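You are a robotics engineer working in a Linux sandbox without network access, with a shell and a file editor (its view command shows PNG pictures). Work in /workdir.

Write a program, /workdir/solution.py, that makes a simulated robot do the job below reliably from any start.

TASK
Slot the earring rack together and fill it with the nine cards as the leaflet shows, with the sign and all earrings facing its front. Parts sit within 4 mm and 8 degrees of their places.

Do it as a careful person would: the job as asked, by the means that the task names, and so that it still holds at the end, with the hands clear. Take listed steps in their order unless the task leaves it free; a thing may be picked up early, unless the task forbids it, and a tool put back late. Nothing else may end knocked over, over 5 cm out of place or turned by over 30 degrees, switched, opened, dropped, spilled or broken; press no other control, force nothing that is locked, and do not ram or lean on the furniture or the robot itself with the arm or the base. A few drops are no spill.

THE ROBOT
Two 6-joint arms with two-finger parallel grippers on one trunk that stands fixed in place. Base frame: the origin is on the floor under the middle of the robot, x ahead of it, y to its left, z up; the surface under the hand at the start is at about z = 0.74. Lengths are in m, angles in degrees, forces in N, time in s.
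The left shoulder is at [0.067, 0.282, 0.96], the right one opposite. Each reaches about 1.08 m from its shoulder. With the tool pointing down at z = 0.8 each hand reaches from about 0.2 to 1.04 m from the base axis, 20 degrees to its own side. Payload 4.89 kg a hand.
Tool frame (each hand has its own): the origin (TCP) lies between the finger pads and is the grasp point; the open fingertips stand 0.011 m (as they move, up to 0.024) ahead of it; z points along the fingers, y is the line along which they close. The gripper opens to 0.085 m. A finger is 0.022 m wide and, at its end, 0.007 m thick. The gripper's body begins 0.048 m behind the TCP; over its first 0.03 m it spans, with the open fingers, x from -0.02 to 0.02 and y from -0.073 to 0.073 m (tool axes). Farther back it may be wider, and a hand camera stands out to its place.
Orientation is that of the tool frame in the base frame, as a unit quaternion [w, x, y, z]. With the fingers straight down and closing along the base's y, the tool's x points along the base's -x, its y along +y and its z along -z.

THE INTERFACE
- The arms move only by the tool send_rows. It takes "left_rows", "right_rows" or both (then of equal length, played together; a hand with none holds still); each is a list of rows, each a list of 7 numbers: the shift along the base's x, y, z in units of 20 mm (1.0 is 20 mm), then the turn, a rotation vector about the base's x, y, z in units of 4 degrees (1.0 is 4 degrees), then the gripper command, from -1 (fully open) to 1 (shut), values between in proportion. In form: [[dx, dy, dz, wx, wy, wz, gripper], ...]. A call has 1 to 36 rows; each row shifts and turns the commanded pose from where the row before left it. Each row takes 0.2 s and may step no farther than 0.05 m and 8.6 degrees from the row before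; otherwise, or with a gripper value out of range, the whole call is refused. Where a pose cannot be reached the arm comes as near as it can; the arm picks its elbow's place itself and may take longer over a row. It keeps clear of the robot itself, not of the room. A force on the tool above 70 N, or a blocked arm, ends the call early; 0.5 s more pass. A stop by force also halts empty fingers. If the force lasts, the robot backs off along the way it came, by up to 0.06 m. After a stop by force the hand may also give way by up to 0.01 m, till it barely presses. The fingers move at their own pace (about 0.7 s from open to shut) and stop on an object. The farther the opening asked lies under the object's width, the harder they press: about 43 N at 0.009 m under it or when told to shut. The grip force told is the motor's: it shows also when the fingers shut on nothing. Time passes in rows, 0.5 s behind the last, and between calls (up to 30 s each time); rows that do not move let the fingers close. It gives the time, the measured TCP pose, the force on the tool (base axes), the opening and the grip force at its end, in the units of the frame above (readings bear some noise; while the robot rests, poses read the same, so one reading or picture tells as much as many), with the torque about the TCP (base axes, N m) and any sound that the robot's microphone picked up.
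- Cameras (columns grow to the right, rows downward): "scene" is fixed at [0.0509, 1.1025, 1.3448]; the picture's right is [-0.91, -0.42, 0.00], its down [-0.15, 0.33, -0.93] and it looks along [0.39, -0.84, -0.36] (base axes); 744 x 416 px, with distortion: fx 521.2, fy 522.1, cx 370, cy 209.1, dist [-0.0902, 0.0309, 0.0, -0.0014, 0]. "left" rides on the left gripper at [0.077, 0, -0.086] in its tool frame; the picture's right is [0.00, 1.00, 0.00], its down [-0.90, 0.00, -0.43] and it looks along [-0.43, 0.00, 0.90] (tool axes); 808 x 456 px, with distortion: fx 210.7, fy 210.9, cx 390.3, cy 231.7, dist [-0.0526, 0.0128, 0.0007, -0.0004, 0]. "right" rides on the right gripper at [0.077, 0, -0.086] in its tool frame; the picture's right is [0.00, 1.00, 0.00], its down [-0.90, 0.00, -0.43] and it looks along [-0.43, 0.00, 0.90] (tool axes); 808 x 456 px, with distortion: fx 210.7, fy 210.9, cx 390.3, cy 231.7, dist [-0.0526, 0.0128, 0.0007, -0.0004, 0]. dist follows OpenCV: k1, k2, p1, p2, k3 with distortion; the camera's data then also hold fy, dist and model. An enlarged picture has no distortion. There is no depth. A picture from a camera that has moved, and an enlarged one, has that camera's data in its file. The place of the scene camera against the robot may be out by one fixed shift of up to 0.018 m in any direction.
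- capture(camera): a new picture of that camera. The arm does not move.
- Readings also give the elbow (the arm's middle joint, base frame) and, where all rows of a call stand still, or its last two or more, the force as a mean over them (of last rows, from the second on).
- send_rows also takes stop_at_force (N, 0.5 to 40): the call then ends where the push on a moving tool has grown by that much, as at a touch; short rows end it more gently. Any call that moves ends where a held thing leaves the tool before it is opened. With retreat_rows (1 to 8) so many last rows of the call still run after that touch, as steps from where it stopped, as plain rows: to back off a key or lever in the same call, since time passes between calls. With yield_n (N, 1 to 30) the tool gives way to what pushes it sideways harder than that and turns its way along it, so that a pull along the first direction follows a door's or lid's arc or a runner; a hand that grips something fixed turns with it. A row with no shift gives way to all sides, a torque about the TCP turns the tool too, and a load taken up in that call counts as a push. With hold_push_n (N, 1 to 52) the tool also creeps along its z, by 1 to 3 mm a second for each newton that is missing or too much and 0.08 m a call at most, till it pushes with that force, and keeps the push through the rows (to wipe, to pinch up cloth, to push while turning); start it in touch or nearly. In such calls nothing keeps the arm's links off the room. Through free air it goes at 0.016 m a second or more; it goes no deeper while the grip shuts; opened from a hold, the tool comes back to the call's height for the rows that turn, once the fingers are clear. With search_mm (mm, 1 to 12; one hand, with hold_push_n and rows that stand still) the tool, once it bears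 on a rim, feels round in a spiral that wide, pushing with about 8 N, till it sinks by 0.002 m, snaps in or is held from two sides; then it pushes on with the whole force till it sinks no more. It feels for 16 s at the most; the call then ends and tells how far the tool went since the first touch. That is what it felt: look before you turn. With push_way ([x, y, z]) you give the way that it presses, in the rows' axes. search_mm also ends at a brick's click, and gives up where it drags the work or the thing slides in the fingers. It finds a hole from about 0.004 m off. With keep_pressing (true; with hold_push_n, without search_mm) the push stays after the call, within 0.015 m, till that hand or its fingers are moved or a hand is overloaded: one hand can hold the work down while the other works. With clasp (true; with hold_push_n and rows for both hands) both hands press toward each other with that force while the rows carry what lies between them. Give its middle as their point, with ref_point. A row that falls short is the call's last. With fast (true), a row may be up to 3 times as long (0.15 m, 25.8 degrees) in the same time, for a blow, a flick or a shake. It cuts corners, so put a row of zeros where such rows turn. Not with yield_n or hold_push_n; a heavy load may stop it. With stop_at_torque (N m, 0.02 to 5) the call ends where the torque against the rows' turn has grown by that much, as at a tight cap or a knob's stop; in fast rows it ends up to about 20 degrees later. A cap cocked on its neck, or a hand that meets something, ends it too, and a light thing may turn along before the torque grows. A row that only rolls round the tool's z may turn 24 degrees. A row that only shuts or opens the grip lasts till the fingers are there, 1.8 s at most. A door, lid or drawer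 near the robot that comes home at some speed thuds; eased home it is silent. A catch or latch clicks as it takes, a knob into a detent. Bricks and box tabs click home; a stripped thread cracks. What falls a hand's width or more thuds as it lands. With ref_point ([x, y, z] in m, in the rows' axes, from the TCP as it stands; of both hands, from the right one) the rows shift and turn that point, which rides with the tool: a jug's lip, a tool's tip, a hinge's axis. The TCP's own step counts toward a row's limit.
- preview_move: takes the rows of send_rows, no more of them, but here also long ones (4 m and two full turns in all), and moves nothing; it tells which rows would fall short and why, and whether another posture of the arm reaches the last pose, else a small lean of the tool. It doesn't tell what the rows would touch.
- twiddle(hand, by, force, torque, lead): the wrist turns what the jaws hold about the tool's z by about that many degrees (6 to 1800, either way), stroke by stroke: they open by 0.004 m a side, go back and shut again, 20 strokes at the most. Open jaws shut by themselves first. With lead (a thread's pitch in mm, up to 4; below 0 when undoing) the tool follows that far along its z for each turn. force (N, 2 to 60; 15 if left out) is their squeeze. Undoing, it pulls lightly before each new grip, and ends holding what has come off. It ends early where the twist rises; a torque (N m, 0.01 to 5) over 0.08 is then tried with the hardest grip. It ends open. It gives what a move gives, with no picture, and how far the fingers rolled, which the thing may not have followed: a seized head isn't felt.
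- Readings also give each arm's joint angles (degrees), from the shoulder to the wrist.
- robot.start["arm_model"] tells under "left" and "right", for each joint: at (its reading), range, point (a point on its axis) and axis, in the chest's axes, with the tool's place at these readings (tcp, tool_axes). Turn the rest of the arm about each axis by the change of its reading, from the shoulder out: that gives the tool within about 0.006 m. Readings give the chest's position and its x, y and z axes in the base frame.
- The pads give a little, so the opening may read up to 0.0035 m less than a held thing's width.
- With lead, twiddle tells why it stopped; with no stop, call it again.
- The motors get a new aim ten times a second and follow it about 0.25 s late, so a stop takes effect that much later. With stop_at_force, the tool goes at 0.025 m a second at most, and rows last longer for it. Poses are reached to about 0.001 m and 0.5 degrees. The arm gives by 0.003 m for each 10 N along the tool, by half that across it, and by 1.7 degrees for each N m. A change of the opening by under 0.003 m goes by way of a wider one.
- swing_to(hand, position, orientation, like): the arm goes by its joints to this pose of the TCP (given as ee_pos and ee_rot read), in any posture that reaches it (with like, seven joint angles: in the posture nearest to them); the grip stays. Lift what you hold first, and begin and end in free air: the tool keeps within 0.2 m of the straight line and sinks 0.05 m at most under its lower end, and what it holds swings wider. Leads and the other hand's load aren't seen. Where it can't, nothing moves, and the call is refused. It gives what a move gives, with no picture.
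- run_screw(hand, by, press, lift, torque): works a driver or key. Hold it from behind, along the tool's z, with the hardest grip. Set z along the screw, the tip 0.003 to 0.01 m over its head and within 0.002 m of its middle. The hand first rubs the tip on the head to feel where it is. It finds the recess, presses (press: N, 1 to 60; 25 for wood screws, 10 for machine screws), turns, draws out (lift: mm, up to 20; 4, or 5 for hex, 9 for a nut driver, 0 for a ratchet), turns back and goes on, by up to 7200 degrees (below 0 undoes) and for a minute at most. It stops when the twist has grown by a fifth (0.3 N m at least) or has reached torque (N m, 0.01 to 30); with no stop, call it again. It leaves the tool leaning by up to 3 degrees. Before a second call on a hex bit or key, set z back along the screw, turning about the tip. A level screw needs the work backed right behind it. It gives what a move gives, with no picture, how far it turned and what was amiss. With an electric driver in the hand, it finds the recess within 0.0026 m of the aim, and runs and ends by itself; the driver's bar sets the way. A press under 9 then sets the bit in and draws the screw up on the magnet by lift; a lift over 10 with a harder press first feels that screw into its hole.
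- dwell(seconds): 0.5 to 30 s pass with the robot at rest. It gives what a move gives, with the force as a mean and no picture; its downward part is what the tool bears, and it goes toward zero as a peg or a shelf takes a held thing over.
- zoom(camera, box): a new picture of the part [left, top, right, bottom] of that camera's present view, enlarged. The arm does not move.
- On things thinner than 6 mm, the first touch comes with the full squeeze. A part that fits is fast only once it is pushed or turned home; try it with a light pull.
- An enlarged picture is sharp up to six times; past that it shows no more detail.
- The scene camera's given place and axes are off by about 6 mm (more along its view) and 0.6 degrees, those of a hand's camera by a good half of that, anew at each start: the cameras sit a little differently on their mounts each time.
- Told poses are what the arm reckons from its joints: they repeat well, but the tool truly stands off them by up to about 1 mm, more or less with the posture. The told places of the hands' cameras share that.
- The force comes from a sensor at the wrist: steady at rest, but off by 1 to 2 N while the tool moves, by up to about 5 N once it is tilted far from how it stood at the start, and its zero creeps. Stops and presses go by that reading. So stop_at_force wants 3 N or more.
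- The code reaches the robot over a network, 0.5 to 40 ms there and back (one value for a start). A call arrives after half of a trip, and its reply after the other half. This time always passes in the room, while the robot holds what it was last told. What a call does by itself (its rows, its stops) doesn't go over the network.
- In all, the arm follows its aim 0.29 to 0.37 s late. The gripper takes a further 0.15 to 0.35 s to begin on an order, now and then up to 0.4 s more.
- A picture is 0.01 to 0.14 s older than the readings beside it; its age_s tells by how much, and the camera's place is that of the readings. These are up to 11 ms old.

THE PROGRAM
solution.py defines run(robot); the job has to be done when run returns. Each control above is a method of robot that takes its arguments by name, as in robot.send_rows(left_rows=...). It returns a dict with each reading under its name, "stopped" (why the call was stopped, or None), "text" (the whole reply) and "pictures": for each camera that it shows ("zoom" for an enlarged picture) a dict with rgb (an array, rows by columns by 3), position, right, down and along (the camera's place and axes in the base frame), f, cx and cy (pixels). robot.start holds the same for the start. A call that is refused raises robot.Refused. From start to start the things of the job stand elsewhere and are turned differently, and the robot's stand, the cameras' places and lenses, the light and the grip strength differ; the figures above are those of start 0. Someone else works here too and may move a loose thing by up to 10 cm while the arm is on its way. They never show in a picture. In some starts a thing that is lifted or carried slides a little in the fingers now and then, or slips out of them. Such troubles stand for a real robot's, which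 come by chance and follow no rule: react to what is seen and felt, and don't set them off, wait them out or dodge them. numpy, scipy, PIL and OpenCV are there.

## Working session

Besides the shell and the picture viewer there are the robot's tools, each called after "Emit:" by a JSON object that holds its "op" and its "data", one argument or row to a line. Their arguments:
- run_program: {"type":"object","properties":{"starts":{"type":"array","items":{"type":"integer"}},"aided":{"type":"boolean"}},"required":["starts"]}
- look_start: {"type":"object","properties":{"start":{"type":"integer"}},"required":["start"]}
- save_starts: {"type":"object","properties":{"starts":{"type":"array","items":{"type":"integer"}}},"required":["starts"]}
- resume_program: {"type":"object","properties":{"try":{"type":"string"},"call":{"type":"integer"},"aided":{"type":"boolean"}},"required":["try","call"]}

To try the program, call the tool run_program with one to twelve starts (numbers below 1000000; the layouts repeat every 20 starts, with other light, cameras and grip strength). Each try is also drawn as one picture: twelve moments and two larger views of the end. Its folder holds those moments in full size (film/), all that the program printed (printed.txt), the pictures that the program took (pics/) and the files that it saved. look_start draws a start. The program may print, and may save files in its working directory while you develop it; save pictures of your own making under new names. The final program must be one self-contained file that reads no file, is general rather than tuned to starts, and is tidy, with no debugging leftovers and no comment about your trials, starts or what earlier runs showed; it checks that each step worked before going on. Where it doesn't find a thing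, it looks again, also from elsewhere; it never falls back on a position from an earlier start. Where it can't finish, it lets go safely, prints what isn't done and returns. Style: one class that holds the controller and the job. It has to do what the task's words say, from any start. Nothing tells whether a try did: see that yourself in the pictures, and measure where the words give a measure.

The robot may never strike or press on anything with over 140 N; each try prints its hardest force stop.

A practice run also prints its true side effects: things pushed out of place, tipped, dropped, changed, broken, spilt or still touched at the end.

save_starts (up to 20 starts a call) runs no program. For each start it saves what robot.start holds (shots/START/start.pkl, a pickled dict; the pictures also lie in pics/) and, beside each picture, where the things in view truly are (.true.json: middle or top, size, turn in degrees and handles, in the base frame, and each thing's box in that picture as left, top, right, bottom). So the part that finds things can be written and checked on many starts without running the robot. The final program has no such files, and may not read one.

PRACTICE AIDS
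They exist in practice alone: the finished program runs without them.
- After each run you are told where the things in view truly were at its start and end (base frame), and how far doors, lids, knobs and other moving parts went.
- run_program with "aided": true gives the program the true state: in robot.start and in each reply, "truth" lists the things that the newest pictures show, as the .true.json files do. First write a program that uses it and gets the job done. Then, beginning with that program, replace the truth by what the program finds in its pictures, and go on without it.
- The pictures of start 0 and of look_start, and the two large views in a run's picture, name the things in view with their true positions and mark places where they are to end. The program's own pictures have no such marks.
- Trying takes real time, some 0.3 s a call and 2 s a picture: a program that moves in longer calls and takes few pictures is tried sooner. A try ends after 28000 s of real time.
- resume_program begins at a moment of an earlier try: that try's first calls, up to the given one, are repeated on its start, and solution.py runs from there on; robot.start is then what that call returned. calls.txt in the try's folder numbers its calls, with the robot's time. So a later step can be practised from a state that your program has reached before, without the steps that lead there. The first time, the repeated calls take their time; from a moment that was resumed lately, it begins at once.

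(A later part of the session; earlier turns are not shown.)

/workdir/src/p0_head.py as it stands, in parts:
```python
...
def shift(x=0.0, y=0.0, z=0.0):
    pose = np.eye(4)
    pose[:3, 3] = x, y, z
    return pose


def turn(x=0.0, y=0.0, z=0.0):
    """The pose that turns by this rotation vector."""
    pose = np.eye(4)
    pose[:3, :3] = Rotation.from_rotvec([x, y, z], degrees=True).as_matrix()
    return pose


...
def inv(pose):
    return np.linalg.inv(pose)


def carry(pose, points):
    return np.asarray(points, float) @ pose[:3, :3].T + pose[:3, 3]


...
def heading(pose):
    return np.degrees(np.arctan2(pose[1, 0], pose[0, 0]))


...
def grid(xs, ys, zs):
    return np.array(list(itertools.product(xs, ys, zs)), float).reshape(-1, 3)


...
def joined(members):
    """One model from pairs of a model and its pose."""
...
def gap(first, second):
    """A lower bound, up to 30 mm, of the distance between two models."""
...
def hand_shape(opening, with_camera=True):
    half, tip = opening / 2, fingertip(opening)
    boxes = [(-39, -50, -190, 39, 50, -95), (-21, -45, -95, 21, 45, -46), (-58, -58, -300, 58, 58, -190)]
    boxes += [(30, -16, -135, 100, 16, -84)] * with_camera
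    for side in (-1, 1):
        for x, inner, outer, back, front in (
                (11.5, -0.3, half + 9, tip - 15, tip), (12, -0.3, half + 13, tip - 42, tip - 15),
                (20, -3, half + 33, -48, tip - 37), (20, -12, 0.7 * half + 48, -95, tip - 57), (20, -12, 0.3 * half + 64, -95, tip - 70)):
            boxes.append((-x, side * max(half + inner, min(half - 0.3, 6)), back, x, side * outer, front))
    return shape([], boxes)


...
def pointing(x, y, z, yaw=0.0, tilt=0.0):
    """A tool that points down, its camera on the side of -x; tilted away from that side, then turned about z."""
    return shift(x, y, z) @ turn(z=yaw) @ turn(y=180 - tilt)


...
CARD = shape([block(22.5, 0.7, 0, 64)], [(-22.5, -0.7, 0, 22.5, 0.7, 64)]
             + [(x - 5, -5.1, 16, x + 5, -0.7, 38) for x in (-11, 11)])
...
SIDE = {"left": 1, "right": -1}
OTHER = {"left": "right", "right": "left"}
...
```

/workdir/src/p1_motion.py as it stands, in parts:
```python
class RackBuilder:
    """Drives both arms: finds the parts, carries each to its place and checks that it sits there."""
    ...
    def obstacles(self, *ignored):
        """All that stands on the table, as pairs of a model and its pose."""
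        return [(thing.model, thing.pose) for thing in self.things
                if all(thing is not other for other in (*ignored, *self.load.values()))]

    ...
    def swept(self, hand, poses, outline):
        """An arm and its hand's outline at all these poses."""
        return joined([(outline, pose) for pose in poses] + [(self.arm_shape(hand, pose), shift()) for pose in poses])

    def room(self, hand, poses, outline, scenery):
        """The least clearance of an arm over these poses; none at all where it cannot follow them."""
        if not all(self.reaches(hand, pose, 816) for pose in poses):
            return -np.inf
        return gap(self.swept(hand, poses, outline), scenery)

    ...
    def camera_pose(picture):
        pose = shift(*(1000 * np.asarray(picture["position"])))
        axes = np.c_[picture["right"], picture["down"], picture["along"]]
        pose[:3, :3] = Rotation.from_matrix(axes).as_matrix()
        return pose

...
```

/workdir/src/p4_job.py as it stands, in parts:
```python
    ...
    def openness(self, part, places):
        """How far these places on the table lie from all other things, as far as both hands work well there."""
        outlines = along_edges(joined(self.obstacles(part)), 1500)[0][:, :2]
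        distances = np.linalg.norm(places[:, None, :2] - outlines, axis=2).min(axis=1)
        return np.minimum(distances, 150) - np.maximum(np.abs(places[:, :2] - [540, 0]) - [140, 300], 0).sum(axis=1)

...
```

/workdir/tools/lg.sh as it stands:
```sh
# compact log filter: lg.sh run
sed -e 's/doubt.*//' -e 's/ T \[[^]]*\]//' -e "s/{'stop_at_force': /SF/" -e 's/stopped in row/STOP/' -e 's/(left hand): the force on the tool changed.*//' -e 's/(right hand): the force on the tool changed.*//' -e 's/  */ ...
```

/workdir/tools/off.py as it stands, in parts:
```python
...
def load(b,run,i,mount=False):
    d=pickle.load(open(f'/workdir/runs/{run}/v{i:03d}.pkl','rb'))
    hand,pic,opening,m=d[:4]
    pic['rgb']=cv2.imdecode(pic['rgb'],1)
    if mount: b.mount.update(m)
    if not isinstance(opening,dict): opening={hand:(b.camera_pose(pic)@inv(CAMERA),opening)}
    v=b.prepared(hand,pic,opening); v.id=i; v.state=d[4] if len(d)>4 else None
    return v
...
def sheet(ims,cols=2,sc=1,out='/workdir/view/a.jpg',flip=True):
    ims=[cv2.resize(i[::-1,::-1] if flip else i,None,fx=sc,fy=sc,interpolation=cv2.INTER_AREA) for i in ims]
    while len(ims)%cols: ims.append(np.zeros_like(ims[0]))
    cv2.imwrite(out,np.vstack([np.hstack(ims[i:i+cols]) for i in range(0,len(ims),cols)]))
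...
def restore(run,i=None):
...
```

```bash
cd /workdir && sh tools/lg.sh 016_start9 | grep -E "TRIAL|##|RESULT|touch|LOST|LOCATE|Error" | cut -c1-170
```

```text
[10 t415] LOCATE black card [697.32 41.58 745.1 ] y [0. -0. 1.] z [-1. 0. 0.] False False
[10 t415] TRIAL top 60 8 3 left
[13 t435] ## start (array([698., 42., 743.]), -90.0, 90) F [-0.4 0.6 0.8] w 18.1 None
[15 t440] touch [-3.48 -0.74 -1.75 -0.09 -0.18 0.07] expected -0.8999999999999995
[15 t440] ## touch (array([698., 42., 743.]), -90.0, 90) F [-0.1 0.5 0.6] w 18.1 STOP 13 
[16 t442] ## engaged (array([699., 42., 743.]), -90.0, 90) F [-0.6 0.6 0.4] w 18.1 None
[17 t444] ## phi 15 (array([700., 42., 743.]), -90.0, 90) F [-0.3 0.5 -0.1] w 18.1 None
[18 t446] ## phi 29 (array([700., 42., 743.]), -90.0, 90) F [-0.5 0.4 0.1] w 18.1 None
[19 t447] ## phi 44 (array([700., 42., 743.]), -90.0, 90) F [0. 0.2 0. ] w 18.1 None
[20 t449] ## phi 56 (array([700., 42., 743.]), -90.0, 90) F [-0.9 0.4 -0.4] w 18.1 None
[22 t451] ## inserted (array([700., 42., 743.]), -90.0, 90) F [-0.1 0.7 0.3] w 18.1 None
[24 t454] ## shut (array([700., 42., 743.]), -90.0, 90) F [0.2 0.4 0.1] w 0.0 None
[25 t454] RESULT top 60 8 3 missed 0.0
[28 t461] ## left (array([700., 42., 743.]), -90.0, 90) F [-0.3 0.4 0. ] w 18.1 None
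[28 t461] TRIAL foot 60 8 3 left
[31 t471] ## start (array([700., 42., 743.]), -90.0, 90) F [0.2 -0.3 0.7] w 18.1 None
[33 t476] touch [-2.83 0.57 -1.75 -0.35 -0.08 0.18] expected -0.8999999999999995
[33 t476] ## touch (array([700., 42., 743.]), -90.0, 90) F [0.1 -0.1 1.2] w 18.1 STOP 13 
[34 t478] ## engaged (array([699., 42., 743.]), -90.0, 90) F [0.6 -0.2 0.7] w 18.1 None
[35 t480] ## phi 15 (array([698., 42., 743.]), -90.0, 90) F [0.7 -0.5 0.2] w 18.1 None
[36 t482] ## phi 29 (array([698., 42., 743.]), -90.0, 90) F [0.4 -0.5 0.5] w 18.1 None
[37 t483] ## phi 44 (array([698., 42., 743.]), -90.0, 90) F [0.7 -0.3 0.6] w 18.1 None
[38 t485] ## phi 56 (array([698., 42., 743.]), -90.0, 90) F [0.5 0. 0.7] w 18.1 None
[40 t487] ## inserted (array([698., 42., 743.]), -90.0, 90) F [0.3 -0.1 1.1] w 18.1 None
[42 t490] ## shut (array([698., 42., 743.]), -90.0, 90) F [0.2 -0.2 0.5] w 0.0 None
[43 t490] RESULT foot 60 8 3 missed 0.0
[46 t498] ## left (array([698., 42., 743.]), -90.0, 90) F [0.4 -0.3 0.8] w 18.1 None
[46 t498] TRIAL r 60 6 3 left
[48 t503] ## start (array([698., 42., 743.]), -90.0, 90) F [0.1 0.7 0.5] w 18.1 None
[50 t508] touch [-2.54 -0.55 -1.81 -0.19 0.2 0.01] expected -0.8999999999999995
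[50 t508] ## touch (array([698., 42., 743.]), -90.0, 90) F [0. 0.5 1.5] w 17.6 STOP 13 
[51 t510] ## engaged (array([698., 43., 743.]), -91.0, 90) F [-0.6 0. 0.2] w 18.1 None
[52 t511] ## phi 14 (array([698., 44., 743.]), -93.0, 90) F [-0.3 0.3 0.5] w 18.1 None
[53 t513] ## phi 28 (array([698., 44., 743.]), -93.0, 90) F [-0.1 0.1 0. ] w 18.1 None
[54 t514] ## phi 42 (array([698., 44., 743.]), -93.0, 90) F [-0.5 0.2 0.3] w 18.1 None
[55 t515] ## phi 56 (array([698., 44., 743.]), -93.0, 90) F [-0.5 0. 0.5] w 18.1 None
[57 t518] ## inserted (array([698., 44., 743.]), -93.0, 90) F [-0.1 0.2 0.5] w 18.1 None
[59 t521] ## shut (array([698., 44., 743.]), -93.0, 90) F [0. 0.6 0.9] w 0.0 None
[60 t521] RESULT r 60 6 3 missed 0.0
[63 t528] ## left (array([698., 44., 743.]), -93.0, 90) F [0. 0.2 0.4] w 18.1 None
[63 t528] TRIAL l 60 6 3 left
[65 t532] ## start (array([698., 44., 743.]), -93.0, 90) F [0.4 -0.4 0.2] w 18.1 None
[67 t537] touch [-3.22 -0.66 -1.5 0.15 0.21 0.02] expected -0.8999999999999995
[67 t537] ## touch (array([698., 44., 743.]), -93.0, 90) F [0.4 0.1 1.8] w 18.1 STOP 12 
[68 t539] ## engaged (array([698., 42., 743.]), -91.0, 90) F [0.5 0.2 0.7] w 18.1 None
[69 t540] ## phi 14 (array([699., 41., 743.]), -90.0, 90) F [0.2 0. 0.3] w 18.1 None
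[70 t542] ## phi 28 (array([699., 41., 743.]), -90.0, 90) F [0.2 0.1 0.3] w 18.1 None
[71 t543] ## phi 42 (array([699., 41., 743.]), -90.0, 90) F [0. 0. 0.5] w 18.1 None
[72 t545] ## phi 56 (array([699., 41., 743.]), -90.0, 90) F [0.4 -0.2 0.5] w 18.1 None
[74 t547] ## inserted (array([699., 41., 743.]), -90.0, 90) F [0.2 -0.2 0.6] w 18.1 None
[76 t550] ## shut (array([699., 41., 743.]), -90.0, 90) F [0.4 -0.4 0.8] w 0.0 None
[77 t550] RESULT l 60 6 3 missed 0.0
[80 t557] ## left (array([699., 41., 743.]), -90.0, 90) F [0.6 -0.3 0.3] w 18.1 None
[80 t557] TRIAL top 68 8 3 left
[82 t563] ## start (array([699., 41., 743.]), -90.0, 90) F [-0.5 0. 1.3] w 18.1 None
[84 t567] touch [-2.67 0.17 -2.43 0.17 -0.09 -0.14] expected -1.7777538460886166
[84 t567] ## touch (array([699., 41., 743.]), -90.0, 90) F [-0.3 0.1 1.3] w 18.1 STOP 13 
[85 t570] ## engaged (array([701., 41., 743.]), -91.0, 90) F [-0.5 0.3 0.4] w 18.1 None
[86 t572] ## phi 17 (array([702., 41., 743.]), -90.0, 90) F [-0.2 0.2 0.6] w 18.1 None
[87 t574] ## phi 34 (array([702., 41., 743.]), -90.0, 90) F [-0.3 0.3 0.4] w 18.1 None
[88 t575] ## phi 49 (array([702., 41., 743.]), -90.0, 90) F [-0.4 0.1 0.5] w 18.1 None
[89 t577] ## phi 64 (array([702., 41., 743.]), -90.0, 90) F [-0.7 0.2 0.5] w 18.1 None
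[91 t579] ## inserted (array([702., 41., 743.]), -90.0, 90) F [-0.5 0.5 1.1] w 18.1 None
[93 t582] ## shut (array([702., 41., 743.]), -90.0, 90) F [-0.3 0.2 0.9] w 0.0 None
[94 t582] RESULT top 68 8 3 missed 0.0
[97 t590] ## left (array([702., 41., 743.]), -90.0, 90) F [-0.2 -0.3 0.5] w 18.1 None
[97 t590] TRIAL foot 68 8 3 left
[100 t599] ## start (array([702., 41., 743.]), -90.0, 90) F [0.2 -0.1 0.9] w 18.1 None
[102 t604] touch [-3.35 0.75 -2.64 -0.08 -0.35 -0.02] expected -1.7777538460886166
[102 t604] ## touch (array([702., 41., 743.]), -90.0, 90) F [0. -0.1 1.7] w 18.1 STOP 12 
[103 t606] ## engaged (array([701., 41., 743.]), -90.0, 90) F [0.2 -0.4 1.4] w 18.1 None
[104 t608] ## phi 17 (array([700., 40., 743.]), -91.0, 90) F [0.4 -0.7 0.7] w 18.1 None
[105 t610] ## phi 34 (array([700., 40., 743.]), -91.0, 90) F [0.7 0.3 0.5] w 18.1 None
[106 t612] ## phi 49 (array([700., 40., 743.]), -91.0, 90) F [0.7 -0.3 0.7] w 18.1 None
[107 t614] ## phi 64 (array([700., 40., 743.]), -91.0, 90) F [0.7 -0.3 1. ] w 18.1 None
[109 t616] ## inserted (array([700., 40., 743.]), -91.0, 90) F [0.3 0.1 1.3] w 18.1 None
[111 t619] ## shut (array([700., 40., 743.]), -91.0, 90) F [0. -0.3 1.2] w 0.0 None
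[112 t619] RESULT foot 68 8 3 missed 0.0
[115 t626] ## left (array([700., 40., 743.]), -91.0, 90) F [0.5 -0.3 0.9] w 18.1 None
[115 t626] TRIAL top 52 infeasible
[115 t626] TRIAL foot 52 infeasible
```

```bash
cd /workdir && sh tools/lg.sh 015_start17 | awk '/TIP_UP/{on=1;n++} n<=2&&on{print} /SETBACK/{on=0}' | cut -c1-200 | head -50; cat exp/seesaw.py | head -40
```

```text
[1403 t4743] TIP_UP left -1.0 [416.16 73.84 744.04]
[1406 t4762] fit refit v [528] m0.61 moved [-0.81 0.56 -0. 0. -0. 0.07] 
[1408 t4768] play l 20 SF3.5} err [-1.26 1.11 -0.69 0.13 -0.29 -0.29] F [2.2 -1.3 2. ] w0.0/19.6 
[1410 t4768] fit fit_warily v [529, 530] m0.27 moved [0.94 1.02 -1.34 0.11 -2.44 -1.57] 
[1410 t4768] fit fit_warily v [529, 530] m0.37 moved [-1.29 -1.35 0.71 0.35 1.01 -13.51] 
[1410 t4768] TIPPED 0.3711340206185567 [-1.29 -1.35 0.71 0.35 1.01 -13.51]
[1412 t4773] SETBACK the brown card could not be taken by its raised edge
[1422 t4795] TIP_UP left -1.0 [416.56 73.38 743.25]
[1425 t4811] fit refit v [536] m0.63 moved [-0.45 0.46 -0. 0. -0. -0.13] 
[1427 t4818] play l 20 SF3.5} err [-1.27 1.81 -1.11 0.31 -0.33 -0.11] F [2.1 -1.2 2. ] w0.0/19.6 
[1429 t4818] fit fit_warily v [537, 538] m0.29 moved [0.99 0.05 -1.02 -0.96 -2.47 0.12] 
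[1429 t4818] fit fit_warily v [537, 538] m0.34 moved [-1.1 -1.24 0.28 1.07 -0.05 -13.7 ] 
[1429 t4818] TIPPED 0.2857142857142857 [0.99 0.05 -1.02 -0.96 -2.47 0.12]
[1431 t4822] SETBACK the brown card could not be taken by its raised edge
def experiment(b):
    hand = 'left'
    def lying():
        return [(np.array(t['centre']) * 1000, t['yaw'], t['tilt'], t['foot_top_z']) for t in b.now['truth'] if 'black' in t['name'] and t['tilt'] > 20]
    def F(): return np.round(b.now[hand + '_ft_force'], 1)
    card = sorted([t for t in b.things if t.kind == 'card' and t.host is not None], key=lambda c: -c.pose[1, 3])[0]
    lost = next(t for t in b.things if t.kind == 'card' and t.host is None); lost.pose = shift(639, 120, 745) @ turn(z=-20) @ turn(x=90) @ shift(z=-32)
    yaw = min((0, 180), key=lambda y: abs(b.roll(hand, card.pose @ pointing(0, 0, 0, y))))
    b.jaws[hand] = 20
    b.travel(hand, shift(z=40) @ upright(card.pose) @ pointing(0, 0, 50, yaw) @ shift(z=-24))
    b.refit([b.picture(hand, carry(card.host.pose, corners(b.group_model(card.host))))], card.host, (3, 3, 0.7, 0.1, 0.1, 1.5), (5, 5, 0, 0, 0, 2))
    for spots in ([(0, z) for z in (47, 44, 41, 38, 35, 32, 29, 26)], [(x, 16) for x in (30, 28.5, 27, 25.5, 24, 22)]):
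        for x, z in spots:
            b.move(hand, upright(card.pose) @ pointing(x, 0, z, yaw) @ shift(z=-24), speed=7, stop_at_force=6)
            b.set_jaws(hand, 0); w = b.opening(hand)
            tip = carry(inv(upright(card.pose)) @ b.tool(hand), [0, 0, 24])
            b.set_jaws(hand, 20); print('tip', tip.round(1), 'w', round(w, 1))
            if w > 3.5 and x: break
        b.move(hand, upright(card.pose) @ pointing(30, 0, 70, yaw) @ shift(z=-24), speed=15)
    b.jaws[hand] = 0
    def at(c, yaw, x, z, lean=0):
        return shift(c[0], c[1], TABLE + z) @ turn(z=yaw) @ shift(x) @ turn(y=lean) @ shift(x=-7.5 * bool(lean)) @ pointing(0, 0, 0, -90) @ shift(z=-24)
    c, cy = lying()[0][:2] if lying() else (np.array([639, 120, 743]), -20)
    b.travel(hand, at(c, cy, 0, 40)); b.move(hand, at(c, cy, 0, 12)); print('free', F(), lying())
    b.move(hand, at(c, cy, 0, 2), speed=1, stop_at_force=3); print('touch z', round(b.tool(hand)[2, 3] - 24 - TABLE, 1), F())
    b.move(hand, shift(-60, 0) @ b.aim[hand], speed=8, hold_push_n=4); print('drag', b.tool(hand)[:3, 3].round(1), F(), lying())
    b.aim[hand] = b.tool(hand)
    b.move(hand, b.aim[hand] @ turn(z=40), speed=8, hold_push_n=4); print('turn', b.tool(hand)[:3, 3].round(1), F(), lying())
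    b.aim[hand] = b.tool(hand); b.go(hand, shift(z=30) @ b.aim[hand]); b.picture(hand); b.play(hand, [b.aim[hand]] * 2)
    c, cy = lying()[0][:2]; print('after', lying())
    if np.sin(np.radians(cy)) < 0: cy += 180
    b.go(hand, at(c, cy, 19.5, 30, 35)); b.go(hand, at(c, cy, 19.5, 9, 35), 8)
    for k, z in enumerate((6.5, 5.5, 4.5, 3.5, 2.5, 1.5, 0.5)):
        b.move(hand, at(c, cy, 19.5 + 0.5 * k, z, 35), speed=1)
        print(z, F(), lying())
        if abs(F()[2]) > 7: break
    b.vantage('right', c, cy + 90 if np.cos(np.radians(cy + 90)) > 0 else cy - 90, 30, 330) if False else None
    b.picture(hand, c + grid((-40, 40), (-40, 40), (0, 20)))
```

```bash
cd /workdir && cat tools/first.py tools/raw.py; ls runs/016_start9/pics | head -40
```

```text
# first.py cols scale RUNSTART:CALL[:k] ... : the k-th picture of the first search after that call
from off import *
ims=[]
for a in sys.argv[3:]:
    p=a.split(':'); run,call=p[0],int(p[1]); k=int(p[2]) if len(p)>2 else 0
    ids=None
    for l in open(f'/workdir/runs/{run}/log.txt'):
        m=re.match(r'\[(\d+) .*fit refit v \[(\d+), \d+, \d+\]',l)
        if m and int(m.group(1))>call: i=int(m.group(2))+k; break
    d=pickle.load(open(f'/workdir/runs/{run}/v{i:03d}.pkl','rb')); im=cv2.imdecode(d[1]['rgb'],1)[::-1,::-1,::-1]
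    im=im[:,150:660].copy()
    cv2.putText(im,f'{run[9:]}@{call} v{i}',(5,25),0,0.8,(255,255,255),2); ims.append(im)
sheet(ims,int(sys.argv[1]),float(sys.argv[2]),flip=False)
from off import *
ims=[]
for a in sys.argv[3:]:
    run,i=a.split(':'); d=pickle.load(open(f'/workdir/runs/{run}/v{int(i):03d}.pkl','rb')); im=cv2.imdecode(d[1]['rgb'],1)[::-1,::-1,::-1].copy()
    cv2.putText(im,a,(5,25),0,0.7,(255,255,255),2); ims.append(im)
sheet(ims,int(sys.argv[1]),float(sys.argv[2]),flip=False)
198_left.json
198_left.png
199_right.json
199_right.png
201_zoom.json
201_zoom.png
203_zoom.json
203_zoom.png
206_zoom.json
206_zoom.png
208_zoom.json
208_zoom.png
210_zoom.json
210_zoom.png
214_zoom.json
214_zoom.png
222_zoom.json
222_zoom.png
226_zoom.json
226_zoom.png
233_zoom.json
233_zoom.png
242_zoom.json
242_zoom.png
246_zoom.json
246_zoom.png
251_zoom.json
251_zoom.png
260_zoom.json
260_zoom.png
264_zoom.json
264_zoom.png
269_zoom.json
269_zoom.png
278_zoom.json
278_zoom.png
282_zoom.json
282_zoom.png
287_zoom.json
287_zoom.png
```

```bash
cd /workdir/tools && python3 raw.py 2 0.9 015_start17:528 015_start17:529 015_start17:530 016_start9:8 && sh lg.sh 015_start17 | grep -E "TRUTH" | tail -8
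```

```text
[1737 t5887] TRUTH white earring card [670. 104. 743.] -91.0 90
[1752 t5941] TRUTH white earring card [658. 104. 743.] -91.0 91
[1767 t5995] TRUTH white earring card [671. 109. 743.] -90.0 90
[1782 t6050] TRUTH white earring card [684. 101. 743.] -90.0 90
[1812 t6162] TRUTH white earring card [686. 105. 743.] -90.0 90
[1932 t6614] TRUTH white earring card [667. 97. 743.] -90.0 90
[1992 t6817] TRUTH white earring card [672. 98. 743.] -90.0 90
[2097 t7144] TRUTH green sign [635. -82. 941.] 176.0 0
```

View /workdir/view/a.jpg

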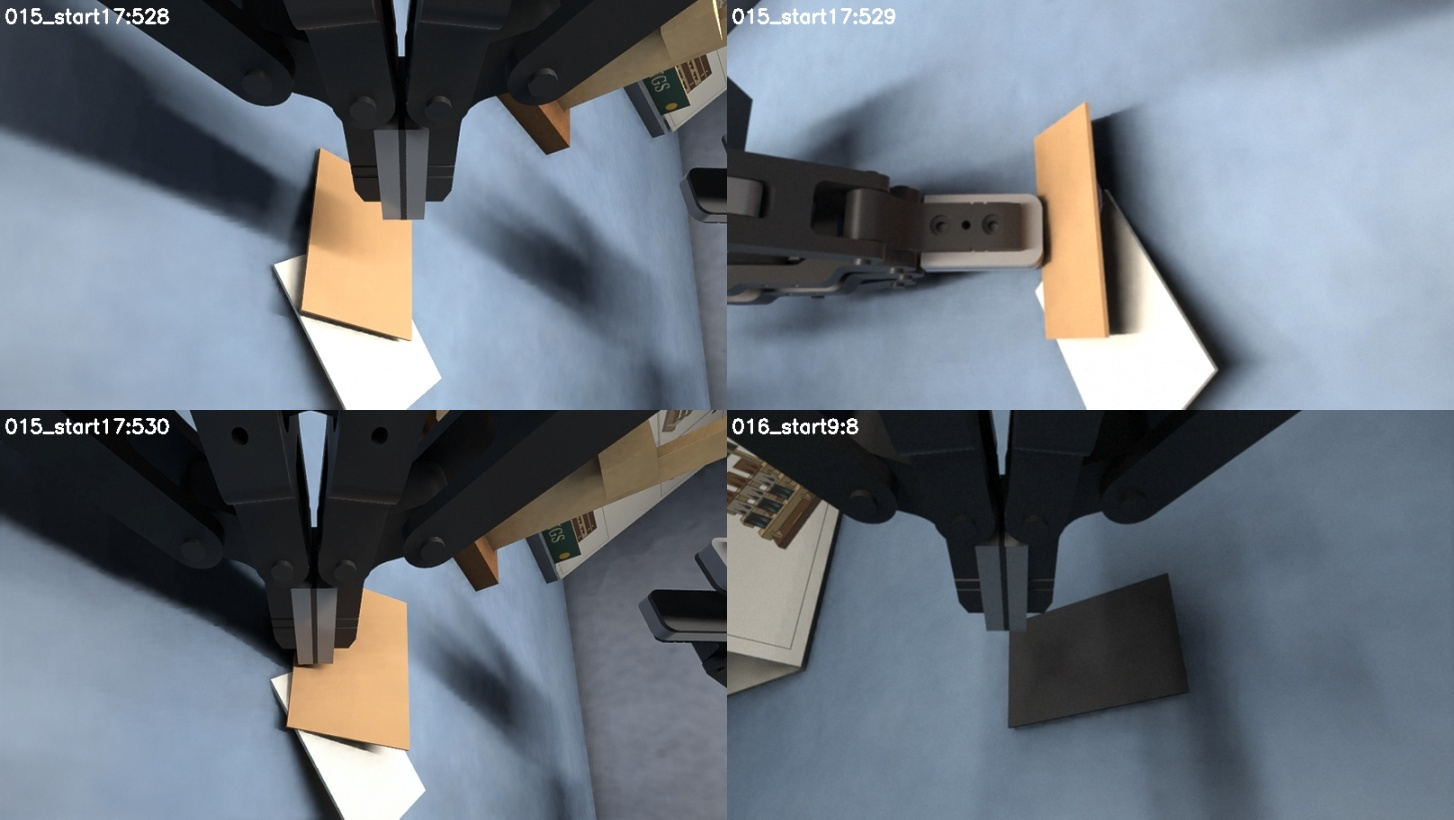

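```bash
cd /workdir && python3 - <<'EOF'
import re
p='src/p0_head.py'; s=open(p).read()
s=s.replace("""    boxes = [(-39, -50, -190, 39, 50, -95), (-21, -45, -95, 21, 45, -46), (-58, -58, -300, 58, 58, -190)]
    boxes += [(30, -16, -135, 100, 16, -84)] * with_camera
""","""    boxes = [(-21, -45, -95, 21, 45, -46), (-31, -45, -95, 31, 45, -78), (-43, -50, -190, 43, 50, -86), (-58, -58, -300, 58, 58, -190)]
    boxes += [(30, -20, -139, 104, 20, -80)] * with_camera
""")
open(p,'w').write(s)
EOF
cat tools/t_plan.py; cat > tools/t_tip.py <<'EOF'
from off import *
import collections
def tipped(card, side, angle):
    e = shift(16 * side, -5.1); return card @ e @ turn(z=-side * angle) @ inv(e)
def options(b, card, pose, mode):
    scenery = b.scenery(card); out=[]
    for side, hand in itertools.product((1,-1), SIDE):
        other = OTHER[hand]
        spot = carry(tipped(pose, side, 34), [19.3*side, 0.7, 32])
        P=[]
        for yaw, lean in itertools.product((0,90,180,270),(0,20,-20,40,-40)):
            if yaw%180==0 and lean: continue
            out_ = 11 if yaw%180==0 else 7
            fr = shift(*spot) @ turn(z=heading(pose) + (0 if side>0 else 180)) @ shift(x=out_) @ pointing(0,0,0,yaw,lean) @ shift(-11*np.sign(lean),0,-24)
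            if b.room(hand,[shift(z=1.5)@fr, shift(z=45)@fr],hand_shape(0),scenery)>2.5: P.append((yaw,lean,fr,b.swept(hand,[fr,shift(z=45)@fr],hand_shape(0))))
        if not P: continue
        for z,flip,e in itertools.product((4,60),(0,180),(42,50,58,66)):
            g = shift(-10.5*side,0,z) @ turn(y=90*side) @ turn(z=flip) @ shift(z=-24)
            tool = tipped(pose,side,34) @ g; up=np.sign(tool[2,1]); wedge=e-34
            lip, foot = tool@shift(z=12), tool@shift(z=57)
            goal = foot@turn(x=up*wedge)@inv(foot)@tool
            if mode=='wide':
                w = 2*(45*np.sin(np.radians(wedge))+3.5); way=[goal,goal@shift(z=-40),goal@shift(z=-120)]
            else:
                w = mode; under = lip@turn(x=up*wedge)@inv(lip)@tool@shift(y=up*(w/2-3.5)); way=[goal,under,under@shift(z=-40),under@shift(z=-120)]
            H=hand_shape(w)
            if b.room(other,way,H,scenery)<2.5: continue
            S=b.swept(other,way,H)
            for yaw,lean,fr,sw in P:
                if gap(S,sw)>4: out.append((yaw%180,abs(lean),e))
    return out
rng=np.random.default_rng(0)
res=collections.defaultdict(list)
for run,v in (('015_start1',71),('015_start14',140),('015_start17',71),('015_start2',88),('015_start13',47)):
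    b,view=restore(run,v); card=next(t for t in b.things if t.origin is not None and t.seat is None)
    n=0
    while n<14:
        xy=rng.uniform((380,-250),(740,300)); o=b.openness(card,xy[None])[0]
        pose=shift(*xy,745.1)@turn(z=rng.uniform(0,360))@turn(x=90)@shift(z=-32)
        if o<45 or gap(joined([(CARD,shift(z=3)@pose)]),joined(b.obstacles(card)))<2 or gap(joined([(CARD,shift(z=-3)@pose)]),joined(b.obstacles(card)))<2: continue
        n+=1; line=[]
        for mode in ('wide',16):
            r=options(b,card,pose,mode); res[mode].append((o,set(r))); line.append(len(r))
        print(run[9:],xy.round(),round(o),round(heading(pose)),line,flush=True)
for mode,r in res.items():
    print(mode,'any',np.mean([bool(s) for o,s in r]),'open>90',np.mean([bool(s) for o,s in r if o>90]))
    for name,f in dict(flat=lambda k:k[0]==0,edge0=lambda k:k[:2]==(90,0),edge20=lambda k:k[:2]==(90,20),edge40=lambda k:k[:2]==(90,40),e42=lambda k:k[2]==42,e50=lambda k:k[2]<=50,e58=lambda k:k[2]<=58).items():
        print('  ',name,np.mean([any(map(f,s)) for o,s in r]).round(2))
EOF
cd tools && time python3 t_tip.py
```

```text
from off import *
WALL={0:(1095,-640),2:(1095,-710),4:(990,-745),6:(1040,-590),7:(1145,-695),8:(1105,-695),9:(1095,-595),10:(995,-600),11:(995,-635),12:(1090,-695),13:(1085,-640),14:(1150,-645),1:(1095,-690),3:(995,-645),5:(995,-600)}
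def sim(run):
    n=int(run.split('start')[1])
    i=next(i for i in range(7,40) if i>=len(glob.glob(f'/workdir/runs/{run}/v*.pkl')) or any(' card' in t['name'] for t in pickle.load(open(f'/workdir/runs/{run}/v{i:03d}.pkl','rb'))[4]['things']))
    b,v=restore(run,i); 
    for k,t in enumerate(b.things): t.origin=t.seat=None
    cards=[t for t in b.things if t.kind=='card']
    if cards[0].name=='card':
        for k,c in enumerate(cards): c.name=('black','white','brown')[k%3]+' card'
    b.corner=corner_shape(WALL[n%20][0]-5,WALL[n%20][1]+5); b.aim={h:b.parking(h) for h in SIDE}
    rows=[0]; out=[]
    def play(hand,poses,**o):
        for p in poses:
            d=to_six(inv(b.aim[hand])@p); assert np.linalg.norm(d[:3])<=50 and np.linalg.norm(d[3:])<=8.6,d
            b.aim[hand]=p
        rows[0]+=len(poses); return True
    b.play=play; b.tool=lambda h:b.aim[h]; b.note=lambda *a:None
    t0=time.time()
    for name,seats in LEAFLET_STEPS:
        while b.free_seats(seats):
            try:
                hand,part,grasp,seat=b.plan([t for t in b.things if t.name==name and t.seat is None],b.free_seats(seats))
                k=KINDS[part.kind]; b.jaws[hand]=k.approach
                b.travel(hand,shift(z=k.lift)@stance(part.pose)@grasp)
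                b.jaws[hand]=0; part.held=inv(grasp); part.host=None; b.load[hand]=part
                b.travel(hand,b.base.pose@seat@shift(z=k.depth+HOVER)@grasp)
                w=b.post_watch(OTHER[hand])
                part.host,part.seat=b.base,seat; part.pose=b.base.pose@seat; b.load[hand]=None; b.jaws[hand]=k.release
                out.append(f"{name[0]}{hand[0].upper()}{round(np.degrees(np.arccos(-grasp[2,2])))}{'' if w else '!'}")
            except Setback as e:
                print(run,*out,'FAIL',name,e); return b
    for h in SIDE: b.park(h)
    print(run,*out,'rows',rows[0],round(time.time()-t0),flush=True)
    return b
if __name__=='__main__':
    for r in sys.argv[1:]: sim(r)
1 [386. 197.] 136 -31 [20, 20]
1 [443. 225.] 150 -165 [16, 16]
1 [425. 119.] 150 -127 [26, 26]
1 [555. 239.] 101 -24 [4, 4]
1 [509.  64.] 90 116 [4, 4]
1 [410. 208.] 150 -77 [8, 8]
1 [466. 232.] 150 21 [16, 16]
1 [452. 268.] 150 131 [12, 12]
1 [418.  96.] 150 -26 [24, 20]
1 [539. 275.] 127 180 [0, 0]
1 [533.  91.] 75 -2 [8, 8]
1 [529. 154.] 98 -104 [12, 12]
1 [434. 285.] 150 -40 [20, 20]
1 [395. 153.] 145 -139 [12, 12]
14 [390. 146.] 107 6 [0, 0]
14 [653.  32.] 61 -26 [0, 0]
14 [404. 213.] 150 24 [0, 0]
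14 [671.  58.] 66 104 [0, 0]
14 [529. 200.] 150 -134 [0, 0]
14 [594. 217.] 119 52 [0, 0]
14 [526. 250.] 150 16 [0, 0]
14 [556. 287.] 150 -81 [0, 0]
14 [697.  31.] 61 124 [0, 0]
14 [621. 143.] 70 60 [0, 0]
14 [522. 251.] 150 -158 [0, 0]
14 [448. 120.] 68 70 [0, 0]
14 [588.  81.] 78 -14 [0, 0]
14 [656. 253.] 73 46 [0, 0]
17 [ 406. -211.] 150 -47 [0, 0]
17 [413.  68.] 116 71 [20, 20]
17 [446. 280.] 93 -72 [6, 6]
17 [496. 188.] 61 81 [2, 0]
17 [421. -26.] 103 0 [20, 20]
17 [ 585. -198.] 99 141 [8, 8]
17 [407.  12.] 120 154 [14, 14]
17 [ 506. -156.] 63 141 [14, 14]
17 [426. 149.] 134 101 [12, 12]
17 [449. 225.] 101 -157 [8, 8]
17 [ 389. -160.] 135 -42 [12, 12]
17 [ 581. -243.] 145 -103 [0, 0]
17 [ 407. -114.] 115 -153 [0, 0]
17 [435.  74.] 95 -109 [14, 14]
2 [429. -78.] 96 -102 [8, 8]
2 [ 472. -210.] 61 6 [0, 0]
2 [419.  -1.] 103 142 [4, 4]
2 [450. 270.] 47 59 [0, 0]
2 [687. 202.] 61 141 [0, 0]
2 [681. 167.] 64 -111 [0, 0]
2 [ 414. -247.] 128 116 [0, 0]
2 [442.  73.] 54 -15 [4, 0]
2 [441.  67.] 56 -167 [0, 0]
2 [450. 285.] 47 -118 [0, 0]
2 [696. 242.] 57 17 [8, 4]
2 [407.  53.] 93 69 [12, 4]
2 [404. 175.] 92 -64 [2, 2]
2 [695. 268.] 66 94 [2, 0]
13 [384.  16.] 134 66 [22, 22]
13 [446. -87.] 111 -153 [8, 8]
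13 [ 431. -242.] 150 156 [16, 16]
13 [ 435. -140.] 142 156 [40, 40]
13 [ 564. -143.] 76 -79 [12, 12]
13 [481. 152.] 95 -155 [8, 8]
13 [ 490. -123.] 88 -126 [2, 2]
13 [475. 224.] 90 97 [17, 17]
13 [ 424. -208.] 150 -168 [24, 24]
13 [440. 194.] 123 8 [16, 16]
13 [515.  10.] 56 78 [8, 8]
13 [ 508. -127.] 79 101 [19, 19]
13 [411.  70.] 150 -95 [12, 14]
13 [410. -72.] 144 -26 [44, 44]
wide any 0.6428571428571429 open>90 0.7333333333333333
   flat 0.0
   edge0 0.0
   edge20 0.0
   edge40 0.64
   e42 0.54
   e50 0.64
   e58 0.64
16 any 0.6 open>90 0.7333333333333333
   flat 0.0
   edge0 0.0
   edge20 0.0
   edge40 0.6
   e42 0.53
   e50 0.6
   e58 0.6
real	1m20.202s
user	1m20.172s
sys	0m0.136s
```

```bash
cd /workdir && cat > tools/t_tip.py <<'EOF'
from off import *
import collections
def tipped(card, side, angle):
    e = shift(16 * side, -5.1); return card @ e @ turn(z=-side * angle) @ inv(e)
def options(b, card, pose):
    scenery = b.scenery(card); out=[]; cnt=[]
    for side, hand in itertools.product((1,-1), SIDE):
        other = OTHER[hand]; T=tipped(pose,side,34)
        spot = carry(T, [19.3*side, 0.7, 32])
        P=[]
        for psi, lean in itertools.product(range(-90,91,30),(42,-42,28,-28)):
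            fr = pointing(0,0,0,heading(pose)+(0 if side<0 else 180)+psi+(180 if lean<0 else 0),lean)
            c=min(grid((-11,11),(-7,7),[24]),key=lambda c:carry(fr,c)@T[:3,1])
            fr=shift(*spot)@fr@shift(*-c)
            if b.room(hand,[shift(z=1.5)@fr, shift(z=45)@fr],hand_shape(0),scenery)>2.5: P.append((psi,lean,fr,b.swept(hand,[fr,shift(z=30)@fr],hand_shape(0))))
        ns=0
        for z,flip,e in itertools.product((4,60),(0,180),(42,50,58)):
            g = shift(-10.5*side,0,z) @ turn(y=90*side) @ turn(z=flip) @ shift(z=-24)
            tool = T @ g; up=np.sign(tool[2,1]); wedge=e-34
            lip, foot = tool@shift(z=12), tool@shift(z=57)
            goal = foot@turn(x=up*wedge)@inv(foot)@tool
            w = 2*(45*np.sin(np.radians(wedge))+3.5); way=[goal,goal@shift(z=-40),goal@shift(z=-120)]
            H=hand_shape(w)
            if b.room(other,way,H,scenery)<2.5: continue
            S=b.swept(other,way,H); ns+=1
            for psi,lean,fr,sw in P:
                if gap(S,sw)>4: out.append((abs(psi),abs(lean),e))
        cnt.append((len(P),ns))
    return out,cnt
rng=np.random.default_rng(0)
res=[]
for run,v in (('015_start1',71),('015_start14',140),('015_start17',71),('015_start2',88),('015_start13',47)):
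    b,view=restore(run,v); card=next(t for t in b.things if t.origin is not None and t.seat is None)
    n=0; print(b.base.pose[:3,3],[t.pose[:3,3] for t in b.things if t.kind=='card holder'])
    while n<14:
        xy=rng.uniform((380,-250),(740,300)); o=b.openness(card,xy[None])[0]
        pose=shift(*xy,745.1)@turn(z=rng.uniform(0,360))@turn(x=90)@shift(z=-32)
        if o<45 or gap(joined([(CARD,shift(z=3)@pose)]),joined(b.obstacles(card)))<2 or gap(joined([(CARD,shift(z=-3)@pose)]),joined(b.obstacles(card)))<2: continue
        n+=1
        r,cnt=options(b,card,pose); res.append((o,set(r)))
        print(run[9:],xy.round(),round(o),round(heading(pose)),len(r),cnt,flush=True)
r=res
print('any',np.mean([bool(s) for o,s in r]),'open>90',np.mean([bool(s) for o,s in r if o>90]))
for name,f in dict(l42=lambda k:k[1]==42,l28=lambda k:k[1]==28,e42=lambda k:k[2]==42,e50=lambda k:k[2]<=50,e58=lambda k:k[2]<=58,l42e50=lambda k:k[2]<=50 and k[1]==42,psi0=lambda k:k[0]==0,psi60=lambda k:k[0]<=60).items():
        print('  ',name,np.mean([any(map(f,s)) for o,s in r]).round(2))
EOF
cd tools && time python3 t_tip.py
```

```text
[ 605.42 -118.27  745.87] [array([685.43, 127.62, 747.58])]
1 [386. 197.] 136 -31 30 [(20, 8), (14, 0), (14, 12), (18, 12)]
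1 [443. 225.] 150 -165 42 [(14, 2), (21, 12), (21, 12), (15, 6)]
1 [425. 119.] 150 -127 72 [(20, 4), (17, 12), (19, 12), (21, 8)]
1 [555. 239.] 101 -24 8 [(13, 6), (4, 4), (21, 4), (12, 6)]
1 [509.  64.] 90 116 2 [(21, 0), (19, 2), (8, 12), (6, 12)]
1 [410. 208.] 150 -77 10 [(20, 4), (16, 4), (11, 6), (17, 12)]
1 [466. 232.] 150 21 50 [(21, 12), (16, 8), (18, 0), (21, 12)]
1 [452. 268.] 150 131 24 [(14, 6), (10, 12), (19, 8), (13, 0)]
1 [418.  96.] 150 -26 52 [(20, 6), (16, 2), (19, 12), (21, 12)]
1 [539. 275.] 127 180 14 [(21, 0), (13, 10), (19, 12), (6, 4)]
1 [533.  91.] 75 -2 4 [(4, 12), (4, 12), (19, 0), (15, 0)]
1 [529. 154.] 98 -104 10 [(15, 0), (11, 12), (16, 0), (14, 12)]
1 [434. 285.] 150 -40 26 [(21, 10), (12, 0), (12, 10), (10, 12)]
1 [395. 153.] 145 -139 60 [(15, 4), (19, 12), (18, 12), (19, 6)]
[532.97 -67.66 745.64] [array([777.05, 203.41, 746.02])]
14 [390. 146.] 107 6 4 [(16, 0), (0, 7), (6, 0), (4, 12)]
14 [653.  32.] 61 -26 0 [(8, 0), (0, 9), (11, 0), (0, 0)]
14 [404. 213.] 150 24 0 [(19, 0), (0, 6), (8, 0), (4, 12)]
14 [671.  58.] 66 104 0 [(11, 0), (0, 2), (9, 0), (0, 6)]
14 [529. 200.] 150 -134 0 [(16, 0), (0, 12), (20, 0), (0, 6)]
14 [594. 217.] 119 52 0 [(17, 0), (0, 5), (20, 0), (0, 12)]
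14 [526. 250.] 150 16 0 [(20, 0), (0, 10), (21, 0), (0, 12)]
14 [556. 287.] 150 -81 0 [(19, 0), (0, 10), (18, 0), (0, 12)]
14 [697.  31.] 61 124 0 [(10, 0), (0, 0), (6, 0), (0, 12)]
14 [621. 143.] 70 60 0 [(15, 0), (0, 2), (14, 0), (0, 12)]
14 [522. 251.] 150 -158 0 [(21, 0), (0, 12), (21, 0), (0, 12)]
14 [448. 120.] 68 70 0 [(18, 0), (0, 0), (2, 0), (0, 12)]
14 [588.  81.] 78 -14 0 [(12, 0), (0, 9), (12, 0), (0, 6)]
14 [656. 253.] 73 46 0 [(13, 0), (0, 12), (17, 0), (0, 6)]
[639.27 -21.99 744.96] [array([606.54, 246.33, 746.28])]
17 [ 406. -211.] 150 -47 52 [(14, 6), (12, 12), (19, 12), (12, 0)]
17 [413.  68.] 116 71 62 [(17, 12), (17, 12), (16, 10), (16, 10)]
17 [446. 280.] 93 -72 10 [(17, 0), (12, 5), (10, 2), (11, 12)]
17 [496. 188.] 61 81 16 [(10, 8), (13, 12), (13, 0), (13, 8)]
17 [421. -26.] 103 0 8 [(8, 12), (8, 12), (21, 0), (21, 0)]
17 [ 585. -198.] 99 141 20 [(6, 12), (8, 0), (4, 3), (15, 3)]
17 [407.  12.] 120 154 6 [(21, 0), (20, 0), (14, 6), (13, 10)]
17 [ 506. -156.] 63 141 59 [(13, 12), (12, 0), (12, 7), (15, 10)]
17 [426. 149.] 134 101 19 [(15, 10), (19, 10), (17, 8), (13, 4)]
17 [449. 225.] 101 -157 12 [(14, 0), (17, 6), (15, 12), (9, 10)]
17 [ 389. -160.] 135 -42 56 [(13, 6), (12, 12), (21, 12), (15, 4)]
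17 [ 581. -243.] 145 -103 0 [(8, 2), (20, 0), (3, 3), (11, 0)]
17 [ 407. -114.] 115 -153 0 [(20, 0), (18, 0), (14, 0), (16, 6)]
17 [435.  74.] 95 -109 50 [(16, 8), (14, 10), (15, 10), (16, 10)]
[605.81 -77.46 747.06] [array([554.59, 188.19, 747.03])]
2 [429. -78.] 96 -102 23 [(14, 8), (12, 5), (11, 6), (13, 9)]
2 [ 472. -210.] 61 6 0 [(2, 2), (4, 12), (20, 0), (19, 0)]
2 [419.  -1.] 103 142 0 [(20, 1), (19, 1), (8, 6), (8, 10)]
2 [450. 270.] 47 59 28 [(11, 12), (7, 6), (8, 0), (13, 6)]
2 [687. 202.] 61 141 4 [(13, 2), (0, 4), (18, 4), (4, 10)]
2 [681. 167.] 64 -111 4 [(8, 0), (6, 12), (16, 0), (2, 2)]
2 [ 414. -247.] 128 116 50 [(17, 12), (12, 0), (12, 8), (8, 12)]
2 [442.  73.] 54 -15 0 [(5, 12), (5, 10), (22, 0), (20, 0)]
2 [441.  67.] 56 -167 0 [(22, 0), (21, 0), (0, 12), (0, 12)]
2 [450. 285.] 47 -118 32 [(8, 0), (14, 6), (10, 12), (9, 6)]
2 [696. 242.] 57 17 0 [(20, 0), (4, 6), (10, 0), (6, 6)]
2 [407.  53.] 93 69 32 [(11, 12), (13, 12), (15, 10), (15, 8)]
2 [404. 175.] 92 -64 5 [(12, 10), (10, 1), (12, 4), (18, 6)]
2 [695. 268.] 66 94 18 [(16, 8), (1, 10), (12, 0), (4, 9)]
[685.35 -13.47 746.64] [array([662.49, 267.89, 746.71])]
13 [384.  16.] 134 66 54 [(16, 6), (19, 12), (18, 12), (21, 8)]
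13 [446. -87.] 111 -153 0 [(19, 6), (21, 6), (15, 4), (17, 6)]
13 [ 431. -242.] 150 156 42 [(21, 12), (12, 0), (12, 6), (21, 12)]
13 [ 435. -140.] 142 156 86 [(21, 12), (18, 6), (19, 12), (20, 12)]
13 [ 564. -143.] 76 -79 30 [(14, 6), (18, 6), (9, 10), (8, 0)]
13 [481. 152.] 95 -155 9 [(22, 1), (21, 4), (8, 12), (8, 12)]
13 [ 490. -123.] 88 -126 0 [(18, 4), (21, 2), (10, 6), (14, 12)]
13 [475. 224.] 90 97 48 [(18, 10), (12, 10), (14, 0), (13, 8)]
13 [ 424. -208.] 150 -168 42 [(20, 12), (14, 12), (17, 0), (21, 9)]
13 [440. 194.] 123 8 24 [(17, 12), (13, 8), (18, 6), (21, 8)]
13 [515.  10.] 56 78 22 [(11, 12), (11, 12), (12, 4), (10, 3)]
13 [ 508. -127.] 79 101 50 [(14, 10), (13, 2), (20, 11), (18, 11)]
13 [411.  70.] 150 -95 52 [(18, 12), (20, 6), (18, 12), (18, 12)]
13 [410. -72.] 144 -26 93 [(16, 8), (18, 12), (22, 12), (20, 12)]
any 0.6857142857142857 open>90 0.7777777777777778
   l42 0.69
   l28 0.0
   e42 0.67
   e50 0.69
   e58 0.69
   l42e50 0.69
   psi0 0.46
   psi60 0.63
real	0m33.745s
user	0m33.760s
sys	0m0.140s
```

```bash
cd /workdir/tools && sed -i 's/itertools.product(range(-90,91,30),(42,-42,28,-28))/[*itertools.product(range(-90,91,30),(42,-42)),(0,4),(0,-4),(0,0.01),(0,-0.01)]/; s/(42,50,58))/(37,42,50))/; s/w = 2\*(45\*np.sin(np.radians(wedge))+3.5)/w = max(2*(45*np.sin(np.radians(wedge))+3.5),16)/' t_tip.py && python3 - <<'EOF'
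s=open('t_tip.py').read()
i=s.index('for name,f in dict(')
s=s[:i]+'''for name,f in dict(l42=lambda k:k[1]==42,l4=lambda k:k[1]==4,l0=lambda k:k[1]<1,e37=lambda k:k[2]==37,e42=lambda k:k[2]==42,e37l0l42=lambda k:k[2]==37 and k[1]!=4,e42l4l42=lambda k:k[2]==42 and k[1]>1).items():
        print('  ',name,np.mean([any(map(f,s)) for o,s in r]).round(2))
'''
open('t_tip.py','w').write(s)
EOF
time python3 t_tip.py | grep -E "^14|^ |any|^2 "
```

```text
14 [390. 146.] 107 6 26 [(13, 4), (0, 6), (8, 0), (4, 12)]
14 [653.  32.] 61 -26 0 [(7, 0), (0, 9), (9, 0), (0, 0)]
14 [404. 213.] 150 24 0 [(15, 0), (0, 6), (8, 0), (4, 12)]
14 [671.  58.] 66 104 0 [(7, 0), (0, 0), (9, 0), (0, 5)]
14 [529. 200.] 150 -134 0 [(13, 0), (0, 12), (17, 0), (0, 2)]
14 [594. 217.] 119 52 0 [(15, 0), (0, 2), (17, 0), (0, 12)]
14 [526. 250.] 150 16 0 [(16, 0), (0, 8), (17, 0), (0, 12)]
14 [556. 287.] 150 -81 0 [(16, 0), (0, 12), (16, 0), (0, 12)]
14 [697.  31.] 61 124 0 [(8, 0), (0, 0), (6, 0), (0, 10)]
14 [621. 143.] 70 60 0 [(12, 0), (0, 0), (11, 0), (0, 10)]
14 [522. 251.] 150 -158 0 [(17, 0), (0, 12), (17, 0), (0, 12)]
14 [448. 120.] 68 70 0 [(16, 0), (0, 0), (3, 0), (0, 12)]
14 [588.  81.] 78 -14 0 [(9, 0), (0, 9), (9, 0), (0, 3)]
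14 [656. 253.] 73 46 0 [(10, 0), (0, 10), (15, 0), (0, 5)]
2 [429. -78.] 96 -102 54 [(14, 6), (13, 6), (11, 4), (12, 8)]
2 [ 472. -210.] 61 6 0 [(0, 0), (2, 12), (17, 0), (13, 0)]
2 [419.  -1.] 103 142 2 [(14, 0), (16, 0), (6, 6), (8, 6)]
2 [450. 270.] 47 59 61 [(8, 11), (3, 6), (10, 0), (11, 6)]
2 [687. 202.] 61 141 6 [(10, 0), (4, 0), (14, 2), (6, 6)]
2 [681. 167.] 64 -111 20 [(7, 0), (6, 12), (14, 0), (4, 0)]
2 [ 414. -247.] 128 116 124 [(14, 12), (12, 0), (8, 10), (11, 12)]
2 [442.  73.] 54 -15 0 [(3, 10), (3, 8), (18, 0), (17, 0)]
2 [441.  67.] 56 -167 24 [(18, 0), (17, 0), (4, 12), (4, 12)]
2 [450. 285.] 47 -118 62 [(10, 0), (11, 6), (6, 11), (2, 6)]
2 [696. 242.] 57 17 0 [(16, 0), (2, 2), (8, 0), (6, 2)]
2 [407.  53.] 93 69 63 [(11, 10), (12, 12), (14, 6), (13, 7)]
2 [404. 175.] 92 -64 13 [(10, 8), (9, 0), (11, 3), (16, 3)]
2 [695. 268.] 66 94 46 [(15, 4), (1, 7), (12, 0), (8, 11)]
any 0.7142857142857143 open>90 0.8
   l42 0.69
   l4 0.66
   l0 0.63
   e37 0.67
   e42 0.7
   e37l0l42 0.67
   e42l4l42 0.7
real	0m24.227s
user	0m24.316s
sys	0m0.102s
```

```bash
cd /workdir/tools && cat > t_edge.py <<'EOF'
from off import *
ims=[]
for i in range(20):
    s=pickle.load(open(f'/workdir/shots/{i}/start.pkl','rb')); p=s['pictures']['scene']; im=p['rgb'][:,:,::-1].copy()
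    C=RackBuilder.camera_pose(p); K=np.array([[p['f'],0,p['cx']],[0,p['fy'],p['cy']],[0,0,1]])
    for x,c in ((200,(0,0,255)),(250,(0,255,255)),(300,(0,255,0)),(350,(255,0,0))):
        u=cv2.projectPoints(carry(inv(C),grid([x],range(-400,401,40),[740])),np.zeros(3),np.zeros(3),K,np.array(p['dist']))[0][:,0]
        for a in u: cv2.circle(im,(int(a[0]),int(a[1])),2,c,-1)
    ims.append(im[130:416,180:600])
sheet(ims,5,0.8,flip=False)
EOF
python3 t_edge.py
```

```text
(no output)
```

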